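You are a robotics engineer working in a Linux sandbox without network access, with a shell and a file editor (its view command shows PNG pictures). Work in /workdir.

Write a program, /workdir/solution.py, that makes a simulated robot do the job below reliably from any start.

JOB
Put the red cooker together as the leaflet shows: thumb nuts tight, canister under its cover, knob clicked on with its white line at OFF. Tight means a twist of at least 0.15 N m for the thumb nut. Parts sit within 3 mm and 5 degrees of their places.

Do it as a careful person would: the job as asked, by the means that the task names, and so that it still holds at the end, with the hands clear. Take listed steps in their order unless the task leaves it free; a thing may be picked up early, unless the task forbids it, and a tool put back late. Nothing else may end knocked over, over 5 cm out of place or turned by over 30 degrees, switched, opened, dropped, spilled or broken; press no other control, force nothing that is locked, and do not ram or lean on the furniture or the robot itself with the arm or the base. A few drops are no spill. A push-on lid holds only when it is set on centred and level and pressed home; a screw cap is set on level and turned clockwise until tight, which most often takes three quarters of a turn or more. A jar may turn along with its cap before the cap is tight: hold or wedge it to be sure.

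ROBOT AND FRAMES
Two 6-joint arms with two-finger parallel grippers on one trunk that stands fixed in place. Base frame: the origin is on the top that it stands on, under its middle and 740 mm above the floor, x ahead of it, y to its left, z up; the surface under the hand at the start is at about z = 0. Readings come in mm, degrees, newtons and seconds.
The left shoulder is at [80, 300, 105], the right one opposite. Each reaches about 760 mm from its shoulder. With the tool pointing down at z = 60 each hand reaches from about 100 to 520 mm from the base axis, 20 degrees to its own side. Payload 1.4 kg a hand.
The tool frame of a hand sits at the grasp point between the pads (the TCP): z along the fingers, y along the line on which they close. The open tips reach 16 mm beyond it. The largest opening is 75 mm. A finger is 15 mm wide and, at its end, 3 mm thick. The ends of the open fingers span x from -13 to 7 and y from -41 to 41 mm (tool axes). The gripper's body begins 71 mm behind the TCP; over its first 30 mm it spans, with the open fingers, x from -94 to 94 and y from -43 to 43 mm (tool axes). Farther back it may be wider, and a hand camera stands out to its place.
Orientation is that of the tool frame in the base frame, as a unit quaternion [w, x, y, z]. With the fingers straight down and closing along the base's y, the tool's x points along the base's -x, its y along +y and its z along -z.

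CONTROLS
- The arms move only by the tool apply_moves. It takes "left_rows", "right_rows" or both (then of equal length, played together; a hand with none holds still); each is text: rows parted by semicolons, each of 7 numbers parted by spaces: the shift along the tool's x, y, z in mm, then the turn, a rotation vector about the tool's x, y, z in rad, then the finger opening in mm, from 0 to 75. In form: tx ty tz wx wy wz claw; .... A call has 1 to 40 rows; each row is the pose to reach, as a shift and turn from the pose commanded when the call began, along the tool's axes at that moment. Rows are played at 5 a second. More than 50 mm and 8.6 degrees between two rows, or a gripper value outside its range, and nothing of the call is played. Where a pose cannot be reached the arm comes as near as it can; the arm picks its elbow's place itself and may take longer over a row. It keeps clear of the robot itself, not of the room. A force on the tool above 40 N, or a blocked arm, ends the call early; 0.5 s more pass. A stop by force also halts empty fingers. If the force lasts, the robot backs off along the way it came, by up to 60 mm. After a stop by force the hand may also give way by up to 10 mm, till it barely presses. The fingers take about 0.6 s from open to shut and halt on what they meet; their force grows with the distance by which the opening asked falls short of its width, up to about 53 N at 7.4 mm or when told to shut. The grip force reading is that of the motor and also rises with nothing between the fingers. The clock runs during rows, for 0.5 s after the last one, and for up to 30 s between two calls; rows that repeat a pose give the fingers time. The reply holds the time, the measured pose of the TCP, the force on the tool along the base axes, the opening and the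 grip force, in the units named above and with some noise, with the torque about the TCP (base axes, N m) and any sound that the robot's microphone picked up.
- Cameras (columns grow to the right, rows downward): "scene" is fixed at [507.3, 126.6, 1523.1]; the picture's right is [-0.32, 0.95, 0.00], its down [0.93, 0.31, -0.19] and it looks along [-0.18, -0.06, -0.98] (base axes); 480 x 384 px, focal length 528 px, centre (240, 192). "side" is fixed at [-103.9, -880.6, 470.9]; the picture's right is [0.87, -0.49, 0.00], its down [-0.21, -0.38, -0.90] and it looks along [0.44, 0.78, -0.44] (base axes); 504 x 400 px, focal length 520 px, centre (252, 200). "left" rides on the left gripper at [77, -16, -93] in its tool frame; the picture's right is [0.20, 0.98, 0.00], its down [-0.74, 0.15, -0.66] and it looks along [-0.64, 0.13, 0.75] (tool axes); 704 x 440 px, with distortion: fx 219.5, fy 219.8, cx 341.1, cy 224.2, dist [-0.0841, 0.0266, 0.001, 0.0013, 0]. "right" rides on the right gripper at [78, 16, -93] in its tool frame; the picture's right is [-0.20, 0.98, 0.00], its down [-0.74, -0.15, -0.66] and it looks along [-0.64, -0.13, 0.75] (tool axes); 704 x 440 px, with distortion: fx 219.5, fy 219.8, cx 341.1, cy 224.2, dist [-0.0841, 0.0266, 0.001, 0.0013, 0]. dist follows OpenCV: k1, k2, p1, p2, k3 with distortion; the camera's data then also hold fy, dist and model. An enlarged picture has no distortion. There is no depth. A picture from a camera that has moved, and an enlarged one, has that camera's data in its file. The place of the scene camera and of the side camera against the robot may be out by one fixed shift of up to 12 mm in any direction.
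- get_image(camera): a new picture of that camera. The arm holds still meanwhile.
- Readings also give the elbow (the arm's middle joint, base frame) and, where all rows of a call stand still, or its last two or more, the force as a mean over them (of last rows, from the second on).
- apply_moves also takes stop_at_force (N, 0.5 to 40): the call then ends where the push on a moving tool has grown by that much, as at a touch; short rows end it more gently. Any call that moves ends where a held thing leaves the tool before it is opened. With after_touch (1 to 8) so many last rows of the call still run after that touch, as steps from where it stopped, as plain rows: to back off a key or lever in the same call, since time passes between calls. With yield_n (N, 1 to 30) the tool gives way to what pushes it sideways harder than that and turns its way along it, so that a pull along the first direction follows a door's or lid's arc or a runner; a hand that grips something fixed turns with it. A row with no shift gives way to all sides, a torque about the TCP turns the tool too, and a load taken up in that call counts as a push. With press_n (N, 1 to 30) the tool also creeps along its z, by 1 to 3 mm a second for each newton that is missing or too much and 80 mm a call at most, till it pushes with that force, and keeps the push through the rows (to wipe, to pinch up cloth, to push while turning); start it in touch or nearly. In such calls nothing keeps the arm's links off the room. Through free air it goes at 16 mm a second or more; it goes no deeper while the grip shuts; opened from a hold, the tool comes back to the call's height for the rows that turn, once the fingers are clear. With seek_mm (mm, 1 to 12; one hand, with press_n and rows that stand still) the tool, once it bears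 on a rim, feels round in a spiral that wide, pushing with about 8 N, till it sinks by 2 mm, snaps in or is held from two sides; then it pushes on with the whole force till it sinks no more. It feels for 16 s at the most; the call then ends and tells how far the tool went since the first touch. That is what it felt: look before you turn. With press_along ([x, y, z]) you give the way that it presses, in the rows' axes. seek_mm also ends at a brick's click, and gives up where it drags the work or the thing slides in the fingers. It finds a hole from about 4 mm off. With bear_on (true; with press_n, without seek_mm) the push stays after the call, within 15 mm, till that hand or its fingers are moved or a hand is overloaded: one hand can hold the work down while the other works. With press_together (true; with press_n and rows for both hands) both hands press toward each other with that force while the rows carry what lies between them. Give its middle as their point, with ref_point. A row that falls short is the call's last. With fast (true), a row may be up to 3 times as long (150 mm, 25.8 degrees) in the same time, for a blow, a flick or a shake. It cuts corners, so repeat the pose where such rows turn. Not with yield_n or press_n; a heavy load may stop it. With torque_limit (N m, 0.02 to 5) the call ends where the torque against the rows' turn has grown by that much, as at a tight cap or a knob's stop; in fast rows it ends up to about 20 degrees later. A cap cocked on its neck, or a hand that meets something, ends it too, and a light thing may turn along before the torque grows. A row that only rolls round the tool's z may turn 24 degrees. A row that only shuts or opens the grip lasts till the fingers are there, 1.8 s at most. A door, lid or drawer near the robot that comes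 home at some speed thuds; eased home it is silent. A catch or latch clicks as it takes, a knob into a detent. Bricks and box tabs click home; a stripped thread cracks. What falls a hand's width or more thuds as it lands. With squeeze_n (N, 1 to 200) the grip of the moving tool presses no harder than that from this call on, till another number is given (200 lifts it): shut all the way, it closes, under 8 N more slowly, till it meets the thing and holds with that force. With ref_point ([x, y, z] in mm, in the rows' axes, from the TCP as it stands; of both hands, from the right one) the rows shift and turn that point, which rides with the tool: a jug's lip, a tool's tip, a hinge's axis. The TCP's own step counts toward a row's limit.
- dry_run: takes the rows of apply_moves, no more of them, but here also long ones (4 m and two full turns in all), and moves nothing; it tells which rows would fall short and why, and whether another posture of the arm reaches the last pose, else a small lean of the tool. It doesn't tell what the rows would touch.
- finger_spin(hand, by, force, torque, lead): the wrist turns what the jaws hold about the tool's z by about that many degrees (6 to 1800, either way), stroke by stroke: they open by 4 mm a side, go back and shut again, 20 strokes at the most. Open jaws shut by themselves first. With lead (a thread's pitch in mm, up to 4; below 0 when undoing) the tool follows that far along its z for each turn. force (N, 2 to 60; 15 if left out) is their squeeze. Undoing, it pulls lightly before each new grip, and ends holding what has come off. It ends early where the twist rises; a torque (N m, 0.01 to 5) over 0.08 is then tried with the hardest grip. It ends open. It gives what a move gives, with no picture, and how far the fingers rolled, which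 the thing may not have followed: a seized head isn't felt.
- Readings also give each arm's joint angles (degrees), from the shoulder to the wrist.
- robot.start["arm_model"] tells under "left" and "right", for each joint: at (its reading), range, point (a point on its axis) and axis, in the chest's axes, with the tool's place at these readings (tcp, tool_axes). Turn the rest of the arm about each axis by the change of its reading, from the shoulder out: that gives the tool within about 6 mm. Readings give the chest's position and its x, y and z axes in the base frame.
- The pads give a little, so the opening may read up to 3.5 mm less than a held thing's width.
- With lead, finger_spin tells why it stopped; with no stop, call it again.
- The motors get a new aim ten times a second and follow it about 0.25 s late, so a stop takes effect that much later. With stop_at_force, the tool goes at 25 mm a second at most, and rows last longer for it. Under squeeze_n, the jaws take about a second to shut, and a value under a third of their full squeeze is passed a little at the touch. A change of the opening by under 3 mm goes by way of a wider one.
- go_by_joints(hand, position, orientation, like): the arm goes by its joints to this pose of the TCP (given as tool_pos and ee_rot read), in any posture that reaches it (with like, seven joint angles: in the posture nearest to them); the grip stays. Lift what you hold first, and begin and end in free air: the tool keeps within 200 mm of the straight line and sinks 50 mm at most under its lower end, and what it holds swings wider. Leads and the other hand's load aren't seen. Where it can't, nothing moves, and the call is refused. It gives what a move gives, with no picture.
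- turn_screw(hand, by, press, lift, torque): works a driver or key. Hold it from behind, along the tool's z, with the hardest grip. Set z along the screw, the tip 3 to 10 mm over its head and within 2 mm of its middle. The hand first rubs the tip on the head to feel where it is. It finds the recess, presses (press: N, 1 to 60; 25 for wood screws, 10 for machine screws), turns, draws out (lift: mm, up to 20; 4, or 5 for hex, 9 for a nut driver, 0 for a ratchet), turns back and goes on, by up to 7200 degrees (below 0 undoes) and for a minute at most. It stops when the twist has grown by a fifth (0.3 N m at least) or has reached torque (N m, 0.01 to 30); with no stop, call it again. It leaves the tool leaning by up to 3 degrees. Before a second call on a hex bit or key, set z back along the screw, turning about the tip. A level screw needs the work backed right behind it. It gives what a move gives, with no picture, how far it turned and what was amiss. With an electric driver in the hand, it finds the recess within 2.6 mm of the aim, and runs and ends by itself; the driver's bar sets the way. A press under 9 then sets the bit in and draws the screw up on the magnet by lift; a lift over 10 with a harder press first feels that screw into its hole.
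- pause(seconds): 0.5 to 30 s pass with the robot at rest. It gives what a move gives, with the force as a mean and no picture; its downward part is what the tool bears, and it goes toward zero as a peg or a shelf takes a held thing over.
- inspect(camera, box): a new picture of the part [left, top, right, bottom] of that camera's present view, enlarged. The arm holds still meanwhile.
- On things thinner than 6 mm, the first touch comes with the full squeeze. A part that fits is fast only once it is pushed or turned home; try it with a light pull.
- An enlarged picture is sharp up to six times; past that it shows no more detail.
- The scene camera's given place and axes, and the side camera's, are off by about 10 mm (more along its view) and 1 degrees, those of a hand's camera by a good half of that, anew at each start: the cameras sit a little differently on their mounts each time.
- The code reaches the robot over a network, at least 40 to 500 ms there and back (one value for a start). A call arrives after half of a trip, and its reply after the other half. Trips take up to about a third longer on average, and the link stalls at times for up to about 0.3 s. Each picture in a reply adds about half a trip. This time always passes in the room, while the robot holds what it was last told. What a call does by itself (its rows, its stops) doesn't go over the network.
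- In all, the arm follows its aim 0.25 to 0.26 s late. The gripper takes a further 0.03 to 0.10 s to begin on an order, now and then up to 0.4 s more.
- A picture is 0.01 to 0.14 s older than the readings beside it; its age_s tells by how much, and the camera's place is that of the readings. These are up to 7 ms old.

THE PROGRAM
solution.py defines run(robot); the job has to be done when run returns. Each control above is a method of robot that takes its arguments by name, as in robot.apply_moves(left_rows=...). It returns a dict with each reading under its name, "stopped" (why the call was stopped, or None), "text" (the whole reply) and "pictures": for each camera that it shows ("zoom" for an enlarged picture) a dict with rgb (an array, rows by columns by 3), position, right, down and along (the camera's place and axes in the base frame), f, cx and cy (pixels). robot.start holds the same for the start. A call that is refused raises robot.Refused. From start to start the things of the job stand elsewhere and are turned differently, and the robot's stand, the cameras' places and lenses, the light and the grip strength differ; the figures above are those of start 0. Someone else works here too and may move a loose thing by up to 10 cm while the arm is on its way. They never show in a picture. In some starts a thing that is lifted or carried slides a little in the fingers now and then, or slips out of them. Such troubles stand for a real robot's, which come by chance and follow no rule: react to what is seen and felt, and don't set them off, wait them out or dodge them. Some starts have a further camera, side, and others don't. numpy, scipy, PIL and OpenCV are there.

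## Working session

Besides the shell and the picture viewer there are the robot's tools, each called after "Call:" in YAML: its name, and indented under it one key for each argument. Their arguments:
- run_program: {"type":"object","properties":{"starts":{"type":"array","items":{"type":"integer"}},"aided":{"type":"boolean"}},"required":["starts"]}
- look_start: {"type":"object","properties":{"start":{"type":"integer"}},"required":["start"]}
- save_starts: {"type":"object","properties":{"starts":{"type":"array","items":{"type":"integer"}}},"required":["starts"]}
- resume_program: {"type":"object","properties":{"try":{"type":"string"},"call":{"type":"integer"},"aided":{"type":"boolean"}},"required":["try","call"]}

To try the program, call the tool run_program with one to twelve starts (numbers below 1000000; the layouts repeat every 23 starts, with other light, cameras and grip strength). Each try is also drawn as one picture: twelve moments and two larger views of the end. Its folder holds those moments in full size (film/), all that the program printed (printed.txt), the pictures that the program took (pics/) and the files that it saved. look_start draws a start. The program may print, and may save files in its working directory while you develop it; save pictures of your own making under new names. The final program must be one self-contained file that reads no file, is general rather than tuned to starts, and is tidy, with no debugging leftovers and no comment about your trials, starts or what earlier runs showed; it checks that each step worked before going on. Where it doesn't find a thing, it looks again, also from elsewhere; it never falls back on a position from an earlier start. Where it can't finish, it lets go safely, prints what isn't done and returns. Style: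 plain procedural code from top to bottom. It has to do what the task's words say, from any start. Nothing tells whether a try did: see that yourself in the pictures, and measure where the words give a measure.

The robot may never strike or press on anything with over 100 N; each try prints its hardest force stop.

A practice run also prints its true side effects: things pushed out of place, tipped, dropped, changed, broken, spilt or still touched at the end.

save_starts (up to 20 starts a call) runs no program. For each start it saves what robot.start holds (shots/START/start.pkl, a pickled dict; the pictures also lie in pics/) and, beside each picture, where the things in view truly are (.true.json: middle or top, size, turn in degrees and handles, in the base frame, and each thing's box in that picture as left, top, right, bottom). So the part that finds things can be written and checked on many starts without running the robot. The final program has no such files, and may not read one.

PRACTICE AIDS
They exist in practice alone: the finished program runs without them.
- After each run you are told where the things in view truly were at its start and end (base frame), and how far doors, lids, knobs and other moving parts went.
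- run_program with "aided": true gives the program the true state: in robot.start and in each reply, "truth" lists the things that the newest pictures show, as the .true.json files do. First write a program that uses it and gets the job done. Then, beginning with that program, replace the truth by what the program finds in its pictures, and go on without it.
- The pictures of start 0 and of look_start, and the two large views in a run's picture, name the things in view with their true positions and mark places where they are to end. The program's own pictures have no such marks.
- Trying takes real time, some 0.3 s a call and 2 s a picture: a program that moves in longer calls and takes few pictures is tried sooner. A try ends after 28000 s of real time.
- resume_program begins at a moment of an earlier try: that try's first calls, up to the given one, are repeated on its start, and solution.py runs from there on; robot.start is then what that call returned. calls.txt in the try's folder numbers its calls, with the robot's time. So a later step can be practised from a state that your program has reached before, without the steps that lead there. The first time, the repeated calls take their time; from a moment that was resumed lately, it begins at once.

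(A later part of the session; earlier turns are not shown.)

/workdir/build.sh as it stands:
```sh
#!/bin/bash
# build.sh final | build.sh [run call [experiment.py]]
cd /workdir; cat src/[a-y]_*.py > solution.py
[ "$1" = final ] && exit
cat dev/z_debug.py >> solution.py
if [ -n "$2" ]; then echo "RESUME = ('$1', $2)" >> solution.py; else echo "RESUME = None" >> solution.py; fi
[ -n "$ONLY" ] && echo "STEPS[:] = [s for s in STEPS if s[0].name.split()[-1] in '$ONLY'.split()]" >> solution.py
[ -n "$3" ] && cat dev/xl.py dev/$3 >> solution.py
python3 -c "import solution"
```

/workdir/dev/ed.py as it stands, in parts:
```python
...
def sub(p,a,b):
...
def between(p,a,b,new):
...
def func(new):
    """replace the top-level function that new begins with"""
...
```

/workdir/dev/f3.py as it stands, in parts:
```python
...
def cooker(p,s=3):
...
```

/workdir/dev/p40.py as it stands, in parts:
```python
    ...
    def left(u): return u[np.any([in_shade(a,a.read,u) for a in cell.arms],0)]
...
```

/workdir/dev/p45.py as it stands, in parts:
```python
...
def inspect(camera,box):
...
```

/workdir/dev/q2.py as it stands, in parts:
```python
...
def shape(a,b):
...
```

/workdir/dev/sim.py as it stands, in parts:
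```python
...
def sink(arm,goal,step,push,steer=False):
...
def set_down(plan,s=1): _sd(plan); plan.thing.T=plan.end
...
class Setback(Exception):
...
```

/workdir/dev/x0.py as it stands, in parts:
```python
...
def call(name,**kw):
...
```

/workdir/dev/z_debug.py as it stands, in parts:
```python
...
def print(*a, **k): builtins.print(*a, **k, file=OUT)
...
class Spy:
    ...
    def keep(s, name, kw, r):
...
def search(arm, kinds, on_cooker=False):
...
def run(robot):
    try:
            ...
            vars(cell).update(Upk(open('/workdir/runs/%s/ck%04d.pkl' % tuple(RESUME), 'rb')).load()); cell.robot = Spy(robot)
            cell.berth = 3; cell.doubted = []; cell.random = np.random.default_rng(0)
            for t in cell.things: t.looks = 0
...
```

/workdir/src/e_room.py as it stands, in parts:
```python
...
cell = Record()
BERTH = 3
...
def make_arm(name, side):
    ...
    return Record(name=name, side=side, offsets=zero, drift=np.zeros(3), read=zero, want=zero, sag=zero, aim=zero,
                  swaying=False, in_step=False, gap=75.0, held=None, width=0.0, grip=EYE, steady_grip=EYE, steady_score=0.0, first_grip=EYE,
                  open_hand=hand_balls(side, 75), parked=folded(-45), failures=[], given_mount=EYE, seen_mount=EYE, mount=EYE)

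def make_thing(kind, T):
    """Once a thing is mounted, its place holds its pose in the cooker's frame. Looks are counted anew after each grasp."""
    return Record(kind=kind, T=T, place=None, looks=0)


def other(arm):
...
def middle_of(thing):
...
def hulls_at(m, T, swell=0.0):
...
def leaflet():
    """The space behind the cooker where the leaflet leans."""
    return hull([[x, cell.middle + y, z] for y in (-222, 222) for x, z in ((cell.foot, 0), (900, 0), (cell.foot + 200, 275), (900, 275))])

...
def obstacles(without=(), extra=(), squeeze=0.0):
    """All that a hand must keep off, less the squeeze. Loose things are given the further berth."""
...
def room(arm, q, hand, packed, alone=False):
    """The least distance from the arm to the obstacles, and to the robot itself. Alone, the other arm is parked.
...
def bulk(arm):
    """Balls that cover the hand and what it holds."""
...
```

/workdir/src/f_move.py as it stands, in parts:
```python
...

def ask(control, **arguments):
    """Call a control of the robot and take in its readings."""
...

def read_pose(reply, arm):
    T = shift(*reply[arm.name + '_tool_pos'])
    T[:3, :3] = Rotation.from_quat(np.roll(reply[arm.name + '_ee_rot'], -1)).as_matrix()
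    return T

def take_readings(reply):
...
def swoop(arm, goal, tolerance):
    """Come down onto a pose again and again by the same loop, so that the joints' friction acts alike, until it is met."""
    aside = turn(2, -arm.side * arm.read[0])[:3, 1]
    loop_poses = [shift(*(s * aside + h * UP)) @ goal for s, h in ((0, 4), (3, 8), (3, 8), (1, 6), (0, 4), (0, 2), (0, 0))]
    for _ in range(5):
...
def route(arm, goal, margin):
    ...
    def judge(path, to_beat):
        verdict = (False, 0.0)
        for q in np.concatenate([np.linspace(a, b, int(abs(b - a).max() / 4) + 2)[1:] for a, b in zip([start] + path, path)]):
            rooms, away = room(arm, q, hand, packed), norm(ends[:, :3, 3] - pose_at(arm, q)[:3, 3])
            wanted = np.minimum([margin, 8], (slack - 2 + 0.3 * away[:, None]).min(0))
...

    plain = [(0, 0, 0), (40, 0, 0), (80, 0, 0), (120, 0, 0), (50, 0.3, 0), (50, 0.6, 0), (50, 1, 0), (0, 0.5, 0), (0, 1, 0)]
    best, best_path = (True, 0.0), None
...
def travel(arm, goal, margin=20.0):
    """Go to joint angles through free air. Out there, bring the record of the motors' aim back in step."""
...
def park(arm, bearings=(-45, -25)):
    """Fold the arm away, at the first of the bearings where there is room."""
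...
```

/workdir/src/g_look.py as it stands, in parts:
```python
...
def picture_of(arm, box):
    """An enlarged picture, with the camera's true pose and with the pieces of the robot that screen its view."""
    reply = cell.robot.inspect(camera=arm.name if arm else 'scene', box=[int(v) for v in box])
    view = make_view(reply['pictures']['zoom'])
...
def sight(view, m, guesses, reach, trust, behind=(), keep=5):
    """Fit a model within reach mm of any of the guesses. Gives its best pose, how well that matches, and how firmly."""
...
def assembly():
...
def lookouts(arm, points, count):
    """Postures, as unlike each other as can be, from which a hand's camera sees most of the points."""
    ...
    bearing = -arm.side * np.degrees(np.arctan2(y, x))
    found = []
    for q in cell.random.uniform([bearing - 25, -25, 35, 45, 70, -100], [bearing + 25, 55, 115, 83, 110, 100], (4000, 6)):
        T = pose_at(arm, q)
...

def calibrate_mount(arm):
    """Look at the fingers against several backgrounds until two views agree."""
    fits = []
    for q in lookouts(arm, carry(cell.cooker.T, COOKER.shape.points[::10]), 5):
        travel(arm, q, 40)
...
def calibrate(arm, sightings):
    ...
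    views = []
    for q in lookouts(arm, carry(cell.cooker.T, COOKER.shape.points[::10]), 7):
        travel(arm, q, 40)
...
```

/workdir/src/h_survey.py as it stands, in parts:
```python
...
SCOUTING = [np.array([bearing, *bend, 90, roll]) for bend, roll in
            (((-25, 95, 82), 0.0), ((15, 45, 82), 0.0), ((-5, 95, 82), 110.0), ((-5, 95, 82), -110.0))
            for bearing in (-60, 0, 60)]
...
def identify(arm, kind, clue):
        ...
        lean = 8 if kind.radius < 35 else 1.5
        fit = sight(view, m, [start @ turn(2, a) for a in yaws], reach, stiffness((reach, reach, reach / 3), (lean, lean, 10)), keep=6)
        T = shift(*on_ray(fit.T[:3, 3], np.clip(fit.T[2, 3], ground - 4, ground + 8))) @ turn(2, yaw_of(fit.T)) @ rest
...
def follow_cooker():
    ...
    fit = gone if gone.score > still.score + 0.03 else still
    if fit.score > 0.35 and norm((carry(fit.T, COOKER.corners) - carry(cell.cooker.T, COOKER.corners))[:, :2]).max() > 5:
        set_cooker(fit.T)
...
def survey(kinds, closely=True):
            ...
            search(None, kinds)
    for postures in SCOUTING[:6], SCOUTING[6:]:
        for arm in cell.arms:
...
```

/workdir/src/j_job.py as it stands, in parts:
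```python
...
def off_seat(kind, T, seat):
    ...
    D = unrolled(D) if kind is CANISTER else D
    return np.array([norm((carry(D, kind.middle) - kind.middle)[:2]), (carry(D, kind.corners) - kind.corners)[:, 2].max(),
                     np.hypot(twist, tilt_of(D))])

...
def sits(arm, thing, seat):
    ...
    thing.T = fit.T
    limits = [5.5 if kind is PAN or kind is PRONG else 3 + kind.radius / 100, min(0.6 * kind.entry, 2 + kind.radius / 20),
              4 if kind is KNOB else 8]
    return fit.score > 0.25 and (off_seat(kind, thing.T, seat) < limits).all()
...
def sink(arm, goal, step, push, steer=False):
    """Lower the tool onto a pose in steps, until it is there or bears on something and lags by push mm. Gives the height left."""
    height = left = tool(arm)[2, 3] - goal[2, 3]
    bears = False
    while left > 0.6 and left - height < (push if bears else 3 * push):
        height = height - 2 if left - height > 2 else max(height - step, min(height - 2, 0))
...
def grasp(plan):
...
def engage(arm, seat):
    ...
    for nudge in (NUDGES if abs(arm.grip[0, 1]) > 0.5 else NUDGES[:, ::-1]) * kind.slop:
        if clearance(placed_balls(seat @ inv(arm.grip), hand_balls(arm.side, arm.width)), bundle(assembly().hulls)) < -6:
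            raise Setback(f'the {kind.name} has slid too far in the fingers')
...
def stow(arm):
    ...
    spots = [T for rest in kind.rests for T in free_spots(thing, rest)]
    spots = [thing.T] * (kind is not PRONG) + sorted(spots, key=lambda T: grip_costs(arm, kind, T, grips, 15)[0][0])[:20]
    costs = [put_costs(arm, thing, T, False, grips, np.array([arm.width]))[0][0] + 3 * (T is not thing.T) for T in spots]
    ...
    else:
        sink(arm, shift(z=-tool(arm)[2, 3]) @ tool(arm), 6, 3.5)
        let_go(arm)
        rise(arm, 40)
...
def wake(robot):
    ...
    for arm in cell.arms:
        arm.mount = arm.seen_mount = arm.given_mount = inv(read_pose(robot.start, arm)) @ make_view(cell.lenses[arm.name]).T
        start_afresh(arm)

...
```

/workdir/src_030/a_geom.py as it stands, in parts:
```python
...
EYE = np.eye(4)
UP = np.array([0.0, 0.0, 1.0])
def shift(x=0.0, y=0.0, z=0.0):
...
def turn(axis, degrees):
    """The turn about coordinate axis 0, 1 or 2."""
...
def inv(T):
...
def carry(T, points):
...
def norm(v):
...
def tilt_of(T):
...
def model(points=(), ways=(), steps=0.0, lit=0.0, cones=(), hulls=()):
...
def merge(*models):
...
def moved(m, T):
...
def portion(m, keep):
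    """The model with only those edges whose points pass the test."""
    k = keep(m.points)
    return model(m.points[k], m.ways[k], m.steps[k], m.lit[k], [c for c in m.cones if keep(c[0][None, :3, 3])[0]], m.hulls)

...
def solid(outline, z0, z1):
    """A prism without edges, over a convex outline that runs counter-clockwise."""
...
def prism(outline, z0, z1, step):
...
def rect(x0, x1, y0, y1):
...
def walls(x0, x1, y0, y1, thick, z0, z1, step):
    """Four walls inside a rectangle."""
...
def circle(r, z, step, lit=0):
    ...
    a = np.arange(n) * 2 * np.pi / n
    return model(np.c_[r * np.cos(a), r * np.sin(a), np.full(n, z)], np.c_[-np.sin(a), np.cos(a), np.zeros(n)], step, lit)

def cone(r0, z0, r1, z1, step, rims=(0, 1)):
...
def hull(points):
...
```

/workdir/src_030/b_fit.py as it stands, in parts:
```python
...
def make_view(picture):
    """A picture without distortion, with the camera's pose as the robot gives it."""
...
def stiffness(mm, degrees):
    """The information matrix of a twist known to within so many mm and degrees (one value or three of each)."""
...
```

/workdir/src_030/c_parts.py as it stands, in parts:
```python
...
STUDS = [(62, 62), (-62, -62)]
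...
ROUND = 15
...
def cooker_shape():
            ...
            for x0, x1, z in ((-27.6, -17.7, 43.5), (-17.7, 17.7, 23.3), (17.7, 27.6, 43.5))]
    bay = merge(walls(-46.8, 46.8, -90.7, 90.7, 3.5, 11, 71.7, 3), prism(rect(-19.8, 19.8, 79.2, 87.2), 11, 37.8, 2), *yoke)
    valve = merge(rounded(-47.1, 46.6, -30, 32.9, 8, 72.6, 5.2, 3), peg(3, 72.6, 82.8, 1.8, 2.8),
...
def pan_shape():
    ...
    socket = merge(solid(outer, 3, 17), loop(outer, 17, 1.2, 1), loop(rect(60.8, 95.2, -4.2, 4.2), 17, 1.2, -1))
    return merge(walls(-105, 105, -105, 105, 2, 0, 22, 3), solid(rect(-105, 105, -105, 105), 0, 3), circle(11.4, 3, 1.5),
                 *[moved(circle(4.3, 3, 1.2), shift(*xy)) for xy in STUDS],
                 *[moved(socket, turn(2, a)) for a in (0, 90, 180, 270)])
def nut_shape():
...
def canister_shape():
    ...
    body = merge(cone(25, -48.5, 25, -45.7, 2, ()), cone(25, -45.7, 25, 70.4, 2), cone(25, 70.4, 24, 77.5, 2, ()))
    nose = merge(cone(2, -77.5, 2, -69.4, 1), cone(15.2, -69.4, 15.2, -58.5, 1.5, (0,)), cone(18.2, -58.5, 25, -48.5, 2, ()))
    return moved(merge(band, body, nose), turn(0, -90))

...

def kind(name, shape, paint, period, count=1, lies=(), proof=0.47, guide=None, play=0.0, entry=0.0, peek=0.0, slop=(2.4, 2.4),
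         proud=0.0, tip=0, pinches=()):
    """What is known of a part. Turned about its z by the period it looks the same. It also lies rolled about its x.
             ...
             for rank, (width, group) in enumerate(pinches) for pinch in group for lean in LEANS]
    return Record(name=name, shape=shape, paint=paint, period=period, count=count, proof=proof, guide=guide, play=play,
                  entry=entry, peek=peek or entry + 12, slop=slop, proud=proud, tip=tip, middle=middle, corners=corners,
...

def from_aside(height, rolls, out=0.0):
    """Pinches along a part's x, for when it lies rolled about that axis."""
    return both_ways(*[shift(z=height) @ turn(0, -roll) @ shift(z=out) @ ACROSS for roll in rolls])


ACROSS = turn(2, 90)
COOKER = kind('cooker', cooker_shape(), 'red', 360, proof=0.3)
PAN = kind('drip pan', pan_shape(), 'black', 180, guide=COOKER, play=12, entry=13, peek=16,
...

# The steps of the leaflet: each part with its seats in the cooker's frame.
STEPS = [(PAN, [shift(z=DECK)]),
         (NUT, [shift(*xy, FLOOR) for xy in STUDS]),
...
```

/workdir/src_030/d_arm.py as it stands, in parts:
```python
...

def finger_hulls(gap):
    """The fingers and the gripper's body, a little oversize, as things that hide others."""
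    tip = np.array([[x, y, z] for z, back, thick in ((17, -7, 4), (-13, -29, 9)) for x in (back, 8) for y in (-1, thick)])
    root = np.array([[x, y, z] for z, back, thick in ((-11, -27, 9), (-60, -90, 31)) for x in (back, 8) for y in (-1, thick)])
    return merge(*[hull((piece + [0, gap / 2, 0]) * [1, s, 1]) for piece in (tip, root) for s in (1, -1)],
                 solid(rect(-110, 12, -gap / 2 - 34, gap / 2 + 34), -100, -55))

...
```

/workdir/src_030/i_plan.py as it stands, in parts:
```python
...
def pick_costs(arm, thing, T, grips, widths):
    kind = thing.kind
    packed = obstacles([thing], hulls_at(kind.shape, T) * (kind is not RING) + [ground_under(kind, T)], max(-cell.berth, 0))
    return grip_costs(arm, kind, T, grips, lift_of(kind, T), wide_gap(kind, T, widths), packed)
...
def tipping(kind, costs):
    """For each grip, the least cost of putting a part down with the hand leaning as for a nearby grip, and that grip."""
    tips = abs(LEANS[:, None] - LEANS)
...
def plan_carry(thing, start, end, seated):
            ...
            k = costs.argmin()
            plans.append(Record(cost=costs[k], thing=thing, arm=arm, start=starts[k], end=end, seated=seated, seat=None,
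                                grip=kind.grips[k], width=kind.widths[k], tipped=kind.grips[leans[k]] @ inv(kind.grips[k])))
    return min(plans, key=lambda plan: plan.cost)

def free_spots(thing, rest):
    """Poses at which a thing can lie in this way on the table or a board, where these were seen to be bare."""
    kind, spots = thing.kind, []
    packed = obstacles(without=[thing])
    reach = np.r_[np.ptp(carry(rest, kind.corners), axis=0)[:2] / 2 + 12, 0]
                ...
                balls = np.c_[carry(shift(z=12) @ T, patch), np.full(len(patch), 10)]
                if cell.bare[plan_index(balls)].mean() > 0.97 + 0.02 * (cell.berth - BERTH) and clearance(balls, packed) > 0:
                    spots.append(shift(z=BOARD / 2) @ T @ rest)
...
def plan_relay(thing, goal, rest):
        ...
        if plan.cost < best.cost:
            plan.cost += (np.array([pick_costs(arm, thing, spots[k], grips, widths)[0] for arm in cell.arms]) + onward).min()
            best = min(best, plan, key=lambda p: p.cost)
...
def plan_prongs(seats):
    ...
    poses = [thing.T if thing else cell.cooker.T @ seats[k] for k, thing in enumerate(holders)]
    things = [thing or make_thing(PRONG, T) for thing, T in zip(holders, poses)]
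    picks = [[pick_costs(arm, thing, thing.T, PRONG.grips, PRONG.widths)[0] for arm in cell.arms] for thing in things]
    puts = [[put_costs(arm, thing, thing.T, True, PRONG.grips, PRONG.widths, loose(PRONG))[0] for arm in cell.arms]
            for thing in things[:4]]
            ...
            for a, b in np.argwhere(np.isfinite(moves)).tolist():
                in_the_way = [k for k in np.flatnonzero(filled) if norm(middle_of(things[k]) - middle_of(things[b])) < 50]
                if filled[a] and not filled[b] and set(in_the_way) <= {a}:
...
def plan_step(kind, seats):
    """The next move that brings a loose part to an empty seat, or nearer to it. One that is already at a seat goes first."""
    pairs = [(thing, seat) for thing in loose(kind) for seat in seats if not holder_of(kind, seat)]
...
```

```bash
cd /workdir && cp -r src src_031pre && cd dev && cat > t1.py <<'EOF'
from ed import *
sub('a', """    k = keep(m.points)
    return model(m.points[k], m.ways[k], m.steps[k], m.lit[k], [c for c in m.cones if keep(c[0][None, :3, 3])[0]], m.hulls)""",
"""    k, cones = keep(m.points), [c for c in m.cones if keep(c[0][None, :3, 3])[0]]
    return model(m.points[k], m.ways[k], m.steps[k], m.lit[k], cones, m.hulls)""")
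sub('a', """    return model(np.c_[r * np.cos(a), r * np.sin(a), np.full(n, z)], np.c_[-np.sin(a), np.cos(a), np.zeros(n)], step, lit)""",
"""    cos, sin = np.cos(a), np.sin(a)
    return model(np.c_[r * cos, r * sin, np.full(n, z)], np.c_[-sin, cos, np.zeros(n)], step, lit)""")
sub('c', """    bay = merge(walls(-46.8, 46.8, -90.7, 90.7, 3.5, 11, 71.7, 3), prism(rect(-19.8, 19.8, 79.2, 87.2), 11, 37.8, 2), *yoke)""",
"""    stop = prism(rect(-19.8, 19.8, 79.2, 87.2), 11, 37.8, 2)
    bay = merge(walls(-46.8, 46.8, -90.7, 90.7, 3.5, 11, 71.7, 3), stop, *yoke)""")
sub('c', """    return merge(walls(-105, 105, -105, 105, 2, 0, 22, 3), solid(rect(-105, 105, -105, 105), 0, 3), circle(11.4, 3, 1.5),
                 *[moved(circle(4.3, 3, 1.2), shift(*xy)) for xy in STUDS],""",
"""    return merge(walls(-105, 105, -105, 105, 2, 0, 22, 3), solid(rect(-105, 105, -105, 105), 0, 3),
                 circle(11.4, 3, 1.5), *[moved(circle(4.3, 3, 1.2), shift(*xy)) for xy in STUDS],""")
sub('c', """    nose = merge(cone(2, -77.5, 2, -69.4, 1), cone(15.2, -69.4, 15.2, -58.5, 1.5, (0,)), cone(18.2, -58.5, 25, -48.5, 2, ()))""",
"""    nose = merge(cone(2, -77.5, 2, -69.4, 1), cone(15.2, -69.4, 15.2, -58.5, 1.5, (0,)),
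                 cone(18.2, -58.5, 25, -48.5, 2, ()))""")
sub('c', """def kind(name, shape, paint, period, count=1, lies=(), proof=0.47, guide=None, play=0.0, entry=0.0, peek=0.0, slop=(2.4, 2.4),
         proud=0.0, tip=0, pinches=()):""",
"""def make_kind(name, shape, paint, period, count=1, lies=(), proof=0.47, guide=None, play=0.0, entry=0.0, peek=0.0,
              slop=(2.4, 2.4), proud=0.0, tip=0, pinches=()):""")
between('c', "    return Record(name=name, shape=shape", "\n\n\ndef from_aside",
"""    poses, widths, dislike = map(np.array, zip(*grips))
    return Record(name=name, shape=shape, paint=paint, period=period, count=count, proof=proof, guide=guide, play=play,
                  entry=entry, peek=peek or entry + 12, slop=slop, proud=proud, tip=tip,
                  middle=middle, corners=corners, radius=norm(corners - middle).max(),
                  rests=[shift(z=-carry(T, corners)[:, 2].min()) @ T for T in rests],
                  spins=np.array(all_round(EYE, period)), grips=poses, widths=widths, dislike=dislike)""")
between('c', "COOKER = kind(", "\n# The steps of the leaflet",
"""COOKER = make_kind('cooker', cooker_shape(), 'red', 360, proof=0.3)
PAN = make_kind('drip pan', pan_shape(), 'black', 180, guide=COOKER, play=12, entry=13, peek=16,
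                pinches=[(2, both_ways(*[turn(2, a) @ shift(x, 104, 14.5) for a in (0, 90) for x in (-26, 26)]))])
NUT = make_kind('thumb nut', nut_shape(), 'brass', ROUND, count=2, lies=(90, 180, 54), proof=0.44, guide=COOKER,
                play=14, entry=9.5, tip=25, slop=(1.2, 1.2), proud=6.3,
                pinches=[(26, [shift(z=13)]), (26, [shift(z=12.5) @ turn(1, roll) for roll in (90, -90)])])
BASE = make_kind('burner base', base_shape(), 'steel', ROUND, guide=COOKER, play=12, entry=19,
                 pinches=[(56, [shift(z=13.5)])])
RING = make_kind('flame ring', ring_shape(), 'brass', ROUND, guide=BASE, play=12, entry=7,
                 pinches=[(58, [shift(z=10.5)]), (12, both_ways(shift(0, 23, 10.5)))])
CAP = make_kind('burner cap', cap_shape(), 'black', ROUND, guide=RING, play=12, entry=9,
                pinches=[(58, [shift(z=14.5)])])
PRONG = make_kind('pot prong', prong_shape(), 'black', 360, count=4, lies=(90, -90), proof=0.58, guide=PAN,
                  play=7, entry=14, slop=(2, 1.5),
                  pinches=[(56, from_aside(42, (0,))), (56, from_aside(46, (0,))),
                           (5.9, both_ways(shift(11, 0, 38), shift(-8, 0, 43))), (56, from_aside(45, (90, -90), 5))])
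KNOB = make_kind('control knob', knob_shape(), 'black', 360, lies=(110, -110, 180), proof=0.52, guide=COOKER,
                 play=14, entry=10, tip=40, slop=(1.2, 1.2), proud=5,
                 pinches=[(11.6, both_ways(shift(z=20))), (35.8, from_aside(20, (0,))),
                          (35.8, from_aside(17, (90, -90)))])
CANISTER = make_kind('gas canister', canister_shape(), 'blue', 360, guide=COOKER, play=5, entry=25, peek=67,
                     pinches=[(50, both_ways(*[shift(0, y, z) @ ACROSS for y in ys]))
                              for ys, z in (([8], -3), ([-20, 36], -3), ([8, -20, 36], 2))])
COVER = make_kind('canister cover', cover_shape(), 'red', 180, guide=COOKER, play=14, entry=6, slop=(2, 2),
                  pinches=[(55.6, [shift(z=18)]), (11.6, [shift(z=18) @ ACROSS])])
""")
func('''def finger_hulls(gap):
    """The fingers and the gripper's body, a little oversize, as things that hide others."""
    pieces = [np.array([[x, y, z] for z, back, thick in sections for x in (back, 8) for y in (-1, thick)])
              for sections in (((17, -7, 4), (-13, -29, 9)), ((-11, -27, 9), (-60, -90, 31)))]
    return merge(*[hull((piece + [0, gap / 2, 0]) * [1, s, 1]) for piece in pieces for s in (1, -1)],
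                 solid(rect(-110, 12, -gap / 2 - 34, gap / 2 + 34), -100, -55))''')
between('e', "                  swaying=False", "\n\n\ndef make_thing",
"""                  swaying=False, in_step=False, parked=folded(-45), failures=[], open_hand=hand_balls(side, 75),
                  gap=75.0, held=None, width=0.0, grip=EYE, first_grip=EYE, steady_grip=EYE, steady_score=0.0,
                  given_mount=EYE, seen_mount=EYE, mount=EYE)""")
sub('e', '''"""Once a thing is mounted, its place holds its pose in the cooker's frame. Looks are counted anew after each grasp."""''',
 '''"""Once a thing is mounted, its place is its pose in the cooker's frame. Looks count from the last grasp."""''')
sub('e', """    return hull([[x, cell.middle + y, z] for y in (-222, 222) for x, z in ((cell.foot, 0), (900, 0), (cell.foot + 200, 275), (900, 275))])""",
"""    profile = (cell.foot, 0), (900, 0), (cell.foot + 200, 275), (900, 275)
    return hull([[x, cell.middle + y, z] for y in (-222, 222) for x, z in profile])""")
sub('f', '''"""Come down onto a pose again and again by the same loop, so that the joints' friction acts alike, until it is met."""''',
 '''"""Come down onto a pose until it is met, each time by the same loop so that the joints' friction acts alike."""''')
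sub('f', """    loop_poses = [shift(*(s * aside + h * UP)) @ goal for s, h in ((0, 4), (3, 8), (3, 8), (1, 6), (0, 4), (0, 2), (0, 0))]""",
"""    loop_poses = [shift(*(s * aside + h * UP)) @ goal for s, h in zip((0, 3, 3, 1, 0, 0, 0), (4, 8, 8, 6, 4, 2, 0))]""")
sub('f', """        verdict = (False, 0.0)
        for q in np.concatenate([np.linspace(a, b, int(abs(b - a).max() / 4) + 2)[1:] for a, b in zip([start] + path, path)]):""",
"""        verdict = (False, 0.0)
        legs = [np.linspace(a, b, int(abs(b - a).max() / 4) + 2)[1:] for a, b in zip([start] + path, path)]
        for q in np.concatenate(legs):""")
sub('f', """    plain = [(0, 0, 0), (40, 0, 0), (80, 0, 0), (120, 0, 0), (50, 0.3, 0), (50, 0.6, 0), (50, 1, 0), (0, 0.5, 0), (0, 1, 0)]""",
"""    plain = [(height, tuck, 0) for height, tuck in
             ((0, 0), (40, 0), (80, 0), (120, 0), (50, 0.3), (50, 0.6), (50, 1), (0, 0.5), (0, 1))]""")
sub('g', """    found = []
    for q in cell.random.uniform([bearing - 25, -25, 35, 45, 70, -100], [bearing + 25, 55, 115, 83, 110, 100], (4000, 6)):""",
"""    found, bounds = [], ([bearing - 25, -25, 35, 45, 70, -100], [bearing + 25, 55, 115, 83, 110, 100])
    for q in cell.random.uniform(*bounds, (4000, 6)):""")
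sub('h', """        fit = sight(view, m, [start @ turn(2, a) for a in yaws], reach, stiffness((reach, reach, reach / 3), (lean, lean, 10)), keep=6)""",
"""        trust = stiffness((reach, reach, reach / 3), (lean, lean, 10))
        fit = sight(view, m, [start @ turn(2, a) for a in yaws], reach, trust, keep=6)""")
sub('h', """    if fit.score > 0.35 and norm((carry(fit.T, COOKER.corners) - carry(cell.cooker.T, COOKER.corners))[:, :2]).max() > 5:""",
"""    ways = carry(fit.T, COOKER.corners) - carry(cell.cooker.T, COOKER.corners)
    if fit.score > 0.35 and norm(ways[:, :2]).max() > 5:""")
between('h', "    for postures in SCOUTING[:6]", "    cell.doubted = []",
"""    for postures in (SCOUTING[:6], SCOUTING[6:]) if closely else ():
        for arm in cell.arms:
            for q in postures + cell.random.uniform(-1, 1, (6, 6)) * [15, 3, 3, 0, 5, 5]:
                if not all(map(loose, kinds)) and min(room(arm, q, bulk(arm), obstacles(), alone=True)) > 20:
                    park(other(arm))
                    travel(arm, q, 40)
                    search(arm, kinds, on_cooker=True)
""")
sub('i', """    packed = obstacles([thing], hulls_at(kind.shape, T) * (kind is not RING) + [ground_under(kind, T)], max(-cell.berth, 0))""",
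"""    itself = [] if kind is RING else hulls_at(kind.shape, T)
    packed = obstacles([thing], itself + [ground_under(kind, T)], max(-cell.berth, 0))""")
sub('i', '''"""For each grip, the least cost of putting a part down with the hand leaning as for a nearby grip, and that grip."""''',
 '''"""For each grip, the least cost of putting a part down leaning as for a nearby grip, and that grip."""''')
sub('i', """            plans.append(Record(cost=costs[k], thing=thing, arm=arm, start=starts[k], end=end, seated=seated, seat=None,
                                grip=kind.grips[k], width=kind.widths[k], tipped=kind.grips[leans[k]] @ inv(kind.grips[k])))""",
"""            plans.append(Record(cost=costs[k], thing=thing, arm=arm, start=starts[k], end=end, seated=seated,
                                seat=None, grip=kind.grips[k], width=kind.widths[k],
                                tipped=kind.grips[leans[k]] @ inv(kind.grips[k])))""")
sub('i', """    kind, spots = thing.kind, []
    packed = obstacles(without=[thing])""", """    kind, spots = thing.kind, []
    packed, bare_enough = obstacles(without=[thing]), 0.97 + 0.02 * (cell.berth - BERTH)""")
sub('i', "mean() > 0.97 + 0.02 * (cell.berth - BERTH) and", "mean() > bare_enough and")
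sub('i', """            plan.cost += (np.array([pick_costs(arm, thing, spots[k], grips, widths)[0] for arm in cell.arms]) + onward).min()""",
"""            again = np.array([pick_costs(arm, thing, spots[k], grips, widths)[0] for arm in cell.arms])
            plan.cost += (again + onward).min()""")
sub('i', """                in_the_way = [k for k in np.flatnonzero(filled) if norm(middle_of(things[k]) - middle_of(things[b])) < 50]""",
"""                in_the_way = [k for k in np.flatnonzero(filled) if norm(middles[k] - middles[b]) < 50]""")
sub('i', """    things = [thing or make_thing(PRONG, T) for thing, T in zip(holders, poses)]
""", """    things = [thing or make_thing(PRONG, T) for thing, T in zip(holders, poses)]
    middles = [middle_of(thing) for thing in things]
""")
sub('i', '''"""The next move that brings a loose part to an empty seat, or nearer to it. One that is already at a seat goes first."""''',
 '''"""The next move that brings a loose part to an empty seat or nearer to it. One already at a seat goes first."""''')
sub('j', """    return np.array([norm((carry(D, kind.middle) - kind.middle)[:2]), (carry(D, kind.corners) - kind.corners)[:, 2].max(),
                     np.hypot(twist, tilt_of(D))])""", """    aside, up = (carry(D, kind.middle) - kind.middle)[:2], (carry(D, kind.corners) - kind.corners)[:, 2]
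    return np.array([norm(aside), up.max(), np.hypot(twist, tilt_of(D))])""")
sub('j', """    limits = [5.5 if kind is PAN or kind is PRONG else 3 + kind.radius / 100, min(0.6 * kind.entry, 2 + kind.radius / 20),
              4 if kind is KNOB else 8]""", """    limits = (5.5 if kind is PAN or kind is PRONG else 3 + kind.radius / 100,
              min(0.6 * kind.entry, 2 + kind.radius / 20), 4 if kind is KNOB else 8)""")
sub('j', '''"""Lower the tool onto a pose in steps, until it is there or bears on something and lags by push mm. Gives the height left."""''',
 '''"""Lower the tool onto a pose in steps, until it is there or bears on something and lags by push mm.

    Gives the height that is left.
    """''')
sub('j', """        if clearance(placed_balls(seat @ inv(arm.grip), hand_balls(arm.side, arm.width)), bundle(assembly().hulls)) < -6:""",
"""        hand_at_seat = placed_balls(seat @ inv(arm.grip), hand_balls(arm.side, arm.width))
        if clearance(hand_at_seat, bundle(assembly().hulls)) < -6:""")
between('j', "    spots = [thing.T] * (kind is not PRONG) + sorted", "    else:\n        sink(arm, shift(z=-tool",
"""    spots.sort(key=lambda T: grip_costs(arm, kind, T, grips, 15)[0][0])
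    spots = [thing.T] * (kind is not PRONG) + spots[:20]
    costs = [put_costs(arm, thing, T, False, grips, np.r_[arm.width])[0][0] + 3 * (T is not thing.T) for T in spots]
    if min(costs, default=np.inf) < np.inf:
        plan = Record(arm=arm, thing=thing, end=spots[np.argmin(costs)], tipped=EYE, grip=grips[0], seated=False)
        set_down(plan, by_sight=False)
""")
sub('j', """        arm.mount = arm.seen_mount = arm.given_mount = inv(read_pose(robot.start, arm)) @ make_view(cell.lenses[arm.name]).T""",
"""        arm.given_mount = inv(read_pose(robot.start, arm)) @ make_view(cell.lenses[arm.name]).T
        arm.mount = arm.seen_mount = arm.given_mount""")
# refusals of pictures, empty lookouts
between('f', "def ask(", "\n\n\ndef read_pose", '''def call(control, **arguments):
    try:
        return getattr(cell.robot, control)(**arguments)
    except cell.robot.Refused as refusal:
        raise Setback(f'{control} was refused: {refusal}') from None


def ask(control, **arguments):
    """Call a control of the robot and take in its readings."""
    take_readings(call(control, **arguments))
    return cell.reply''')
sub('g', "reply = cell.robot.inspect(camera=arm.name if arm else 'scene', box=[int(v) for v in box])",
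 "reply = call('inspect', camera=arm.name if arm else 'scene', box=[int(v) for v in box])")
sub('g', '''def calibrate_mount(arm):''', '''def round_the_cooker(arm, count):
    """Postures from which a hand's camera sees the cooker."""
    postures = lookouts(arm, carry(cell.cooker.T, COOKER.shape.points[::10]), count)
    if len(postures) < 2:
        raise Setback(f'the {arm.name} hand camera gets no view of the cooker')
    return postures


def calibrate_mount(arm):''')
sub('g', "for q in lookouts(arm, carry(cell.cooker.T, COOKER.shape.points[::10]), 5):", "for q in round_the_cooker(arm, 5):")
sub('g', "for q in lookouts(arm, carry(cell.cooker.T, COOKER.shape.points[::10]), 7):", "for q in round_the_cooker(arm, 7):")
EOF
python3 t1.py && cd .. && ./build.sh && awk '{ if (length($0) > 120) print FILENAME":"FNR": "$0 }' src/*.py; python3 - <<'EOF'
import ast,re,glob
s=''.join(open(f).read() for f in sorted(glob.glob('/workdir/src/[a-y]_*.py')))
t=ast.parse(s)
names=[n.name for n in t.body if isinstance(n,ast.FunctionDef)]+[x.id for n in t.body if isinstance(n,ast.Assign) for x in n.targets if isinstance(x,ast.Name)]
for n in names:
    if len(re.findall(r'\b'+n+r'\b',s))<2: print('unused',n)
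# unused locals
for f in ast.walk(t):
    if isinstance(f,ast.FunctionDef):
        st={x.id for x in ast.walk(f) if isinstance(x,ast.Name) and isinstance(x.ctx,ast.Store)}|{a.arg for a in f.args.args}
        ld={x.id for x in ast.walk(f) if isinstance(x,ast.Name) and isinstance(x.ctx,ast.Load)}
        if st-ld-{'_'}: print(f.name,st-ld)
EOF
grep -n "kind(" dev/*.py | head -3; cd dev && timeout 500 python3 sim.py 5 3 12 | tail -8
```

```text
unused run
dev/t1.py:19:sub('c', """def kind(name, shape, paint, period, count=1, lies=(), proof=0.47, guide=None, play=0.0, entry=0.0, peek=0.0, slop=(2.4, 2.4),
dev/t1.py:21:"""def make_kind(name, shape, paint, period, count=1, lies=(), proof=0.47, guide=None, play=0.0, entry=0.0, peek=0.0,
dev/t1.py:30:between('c', "COOKER = kind(", "\n# The steps of the leaflet",Traceback (most recent call last):
  File "<string>", line 1, in <module>
    import solution
  File "/workdir/solution.py", line 461, in <module>
    COOKER = make_kind('cooker', cooker_shape(), 'red', 360, proof=0.3)
  File "/workdir/solution.py", line 447, in make_kind
    poses, widths, dislike = map(np.array, zip(*grips))
    ^^^^^^^^^^^^^^^^^^^^^^
ValueError: not enough values to unpack (expected 3, got 0)
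Traceback (most recent call last):
  File "/workdir/dev/sim.py", line 2, in <module>
    from dv import *
  File "/workdir/dev/dv.py", line 3, in <module>
    for _f in sorted(glob.glob('/workdir/src/[a-y]_*.py')): exec(compile(open(_f).read(),_f,'exec'))
                                                            ~~~~^^^^^^^^^^^^^^^^^^^^^^^^^^^^^^^^^^^^
  File "/workdir/src/c_parts.py", line 129, in <module>
    COOKER = make_kind('cooker', cooker_shape(), 'red', 360, proof=0.3)
  File "/workdir/src/c_parts.py", line 115, in make_kind
    poses, widths, dislike = map(np.array, zip(*grips))
    ^^^^^^^^^^^^^^^^^^^^^^
ValueError: not enough values to unpack (expected 3, got 0)
```

```bash
cd /workdir/dev && python3 - <<'EOF'
from ed import *
sub('c',"    poses, widths, dislike = map(np.array, zip(*grips))\n","    poses, widths, dislike = [np.array([grip[k] for grip in grips]) for k in range(3)]\n")
EOF
cd .. && ./build.sh && cd dev && timeout 500 python3 sim.py 5 3 12 | tail -8; timeout 200 python3 p45.py | tail -5; python3 -c "
print([(s,s%23) for s in range(138,162)])"
```

```text
3 34s pan:L1/0 nut:R0/10 s150 nut:R1/25 s150 base:L0/10 ring:L0/10 cap:L0/5 pron:R1/5 pron:R1/5 pron:R1/15 pron:R2/20 knob:R3/10 cani:R5/15 cove:R2/25
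12 58s pan:L1/10 nut:R1/25 s105 ~nut:R11/65 nut:L0/5 s150 base:L1/0 ring:L0/10 cap:L0/10 pron:R1/20 pron:L3/5 pron:R2/20 pron:L3/15 pron:R1/20 pron:R1/20 knob:R0/5 cani:R3/10 cove:R0/15
right [ 75.  -3.  97.  82.  90. 114.] [ 87. -15. 174.]
right [ -59.   -2.   97.   82.   95. -111.] [ 173. -588.  171.]
right [   4.   -8.   98.   82.   94. -106.] [ 342. -337.  193.]
right [  59.   -3.   95.   82.   92. -112.] [244. -69. 186.]
[30] [] 18.70528554916382
[(138, 0), (139, 1), (140, 2), (141, 3), (142, 4), (143, 5), (144, 6), (145, 7), (146, 8), (147, 9), (148, 10), (149, 11), (150, 12), (151, 13), (152, 14), (153, 15), (154, 16), (155, 17), (156, 18), (157, 19), (158, 20), (159, 21), (160, 22), (161, 0)]
```

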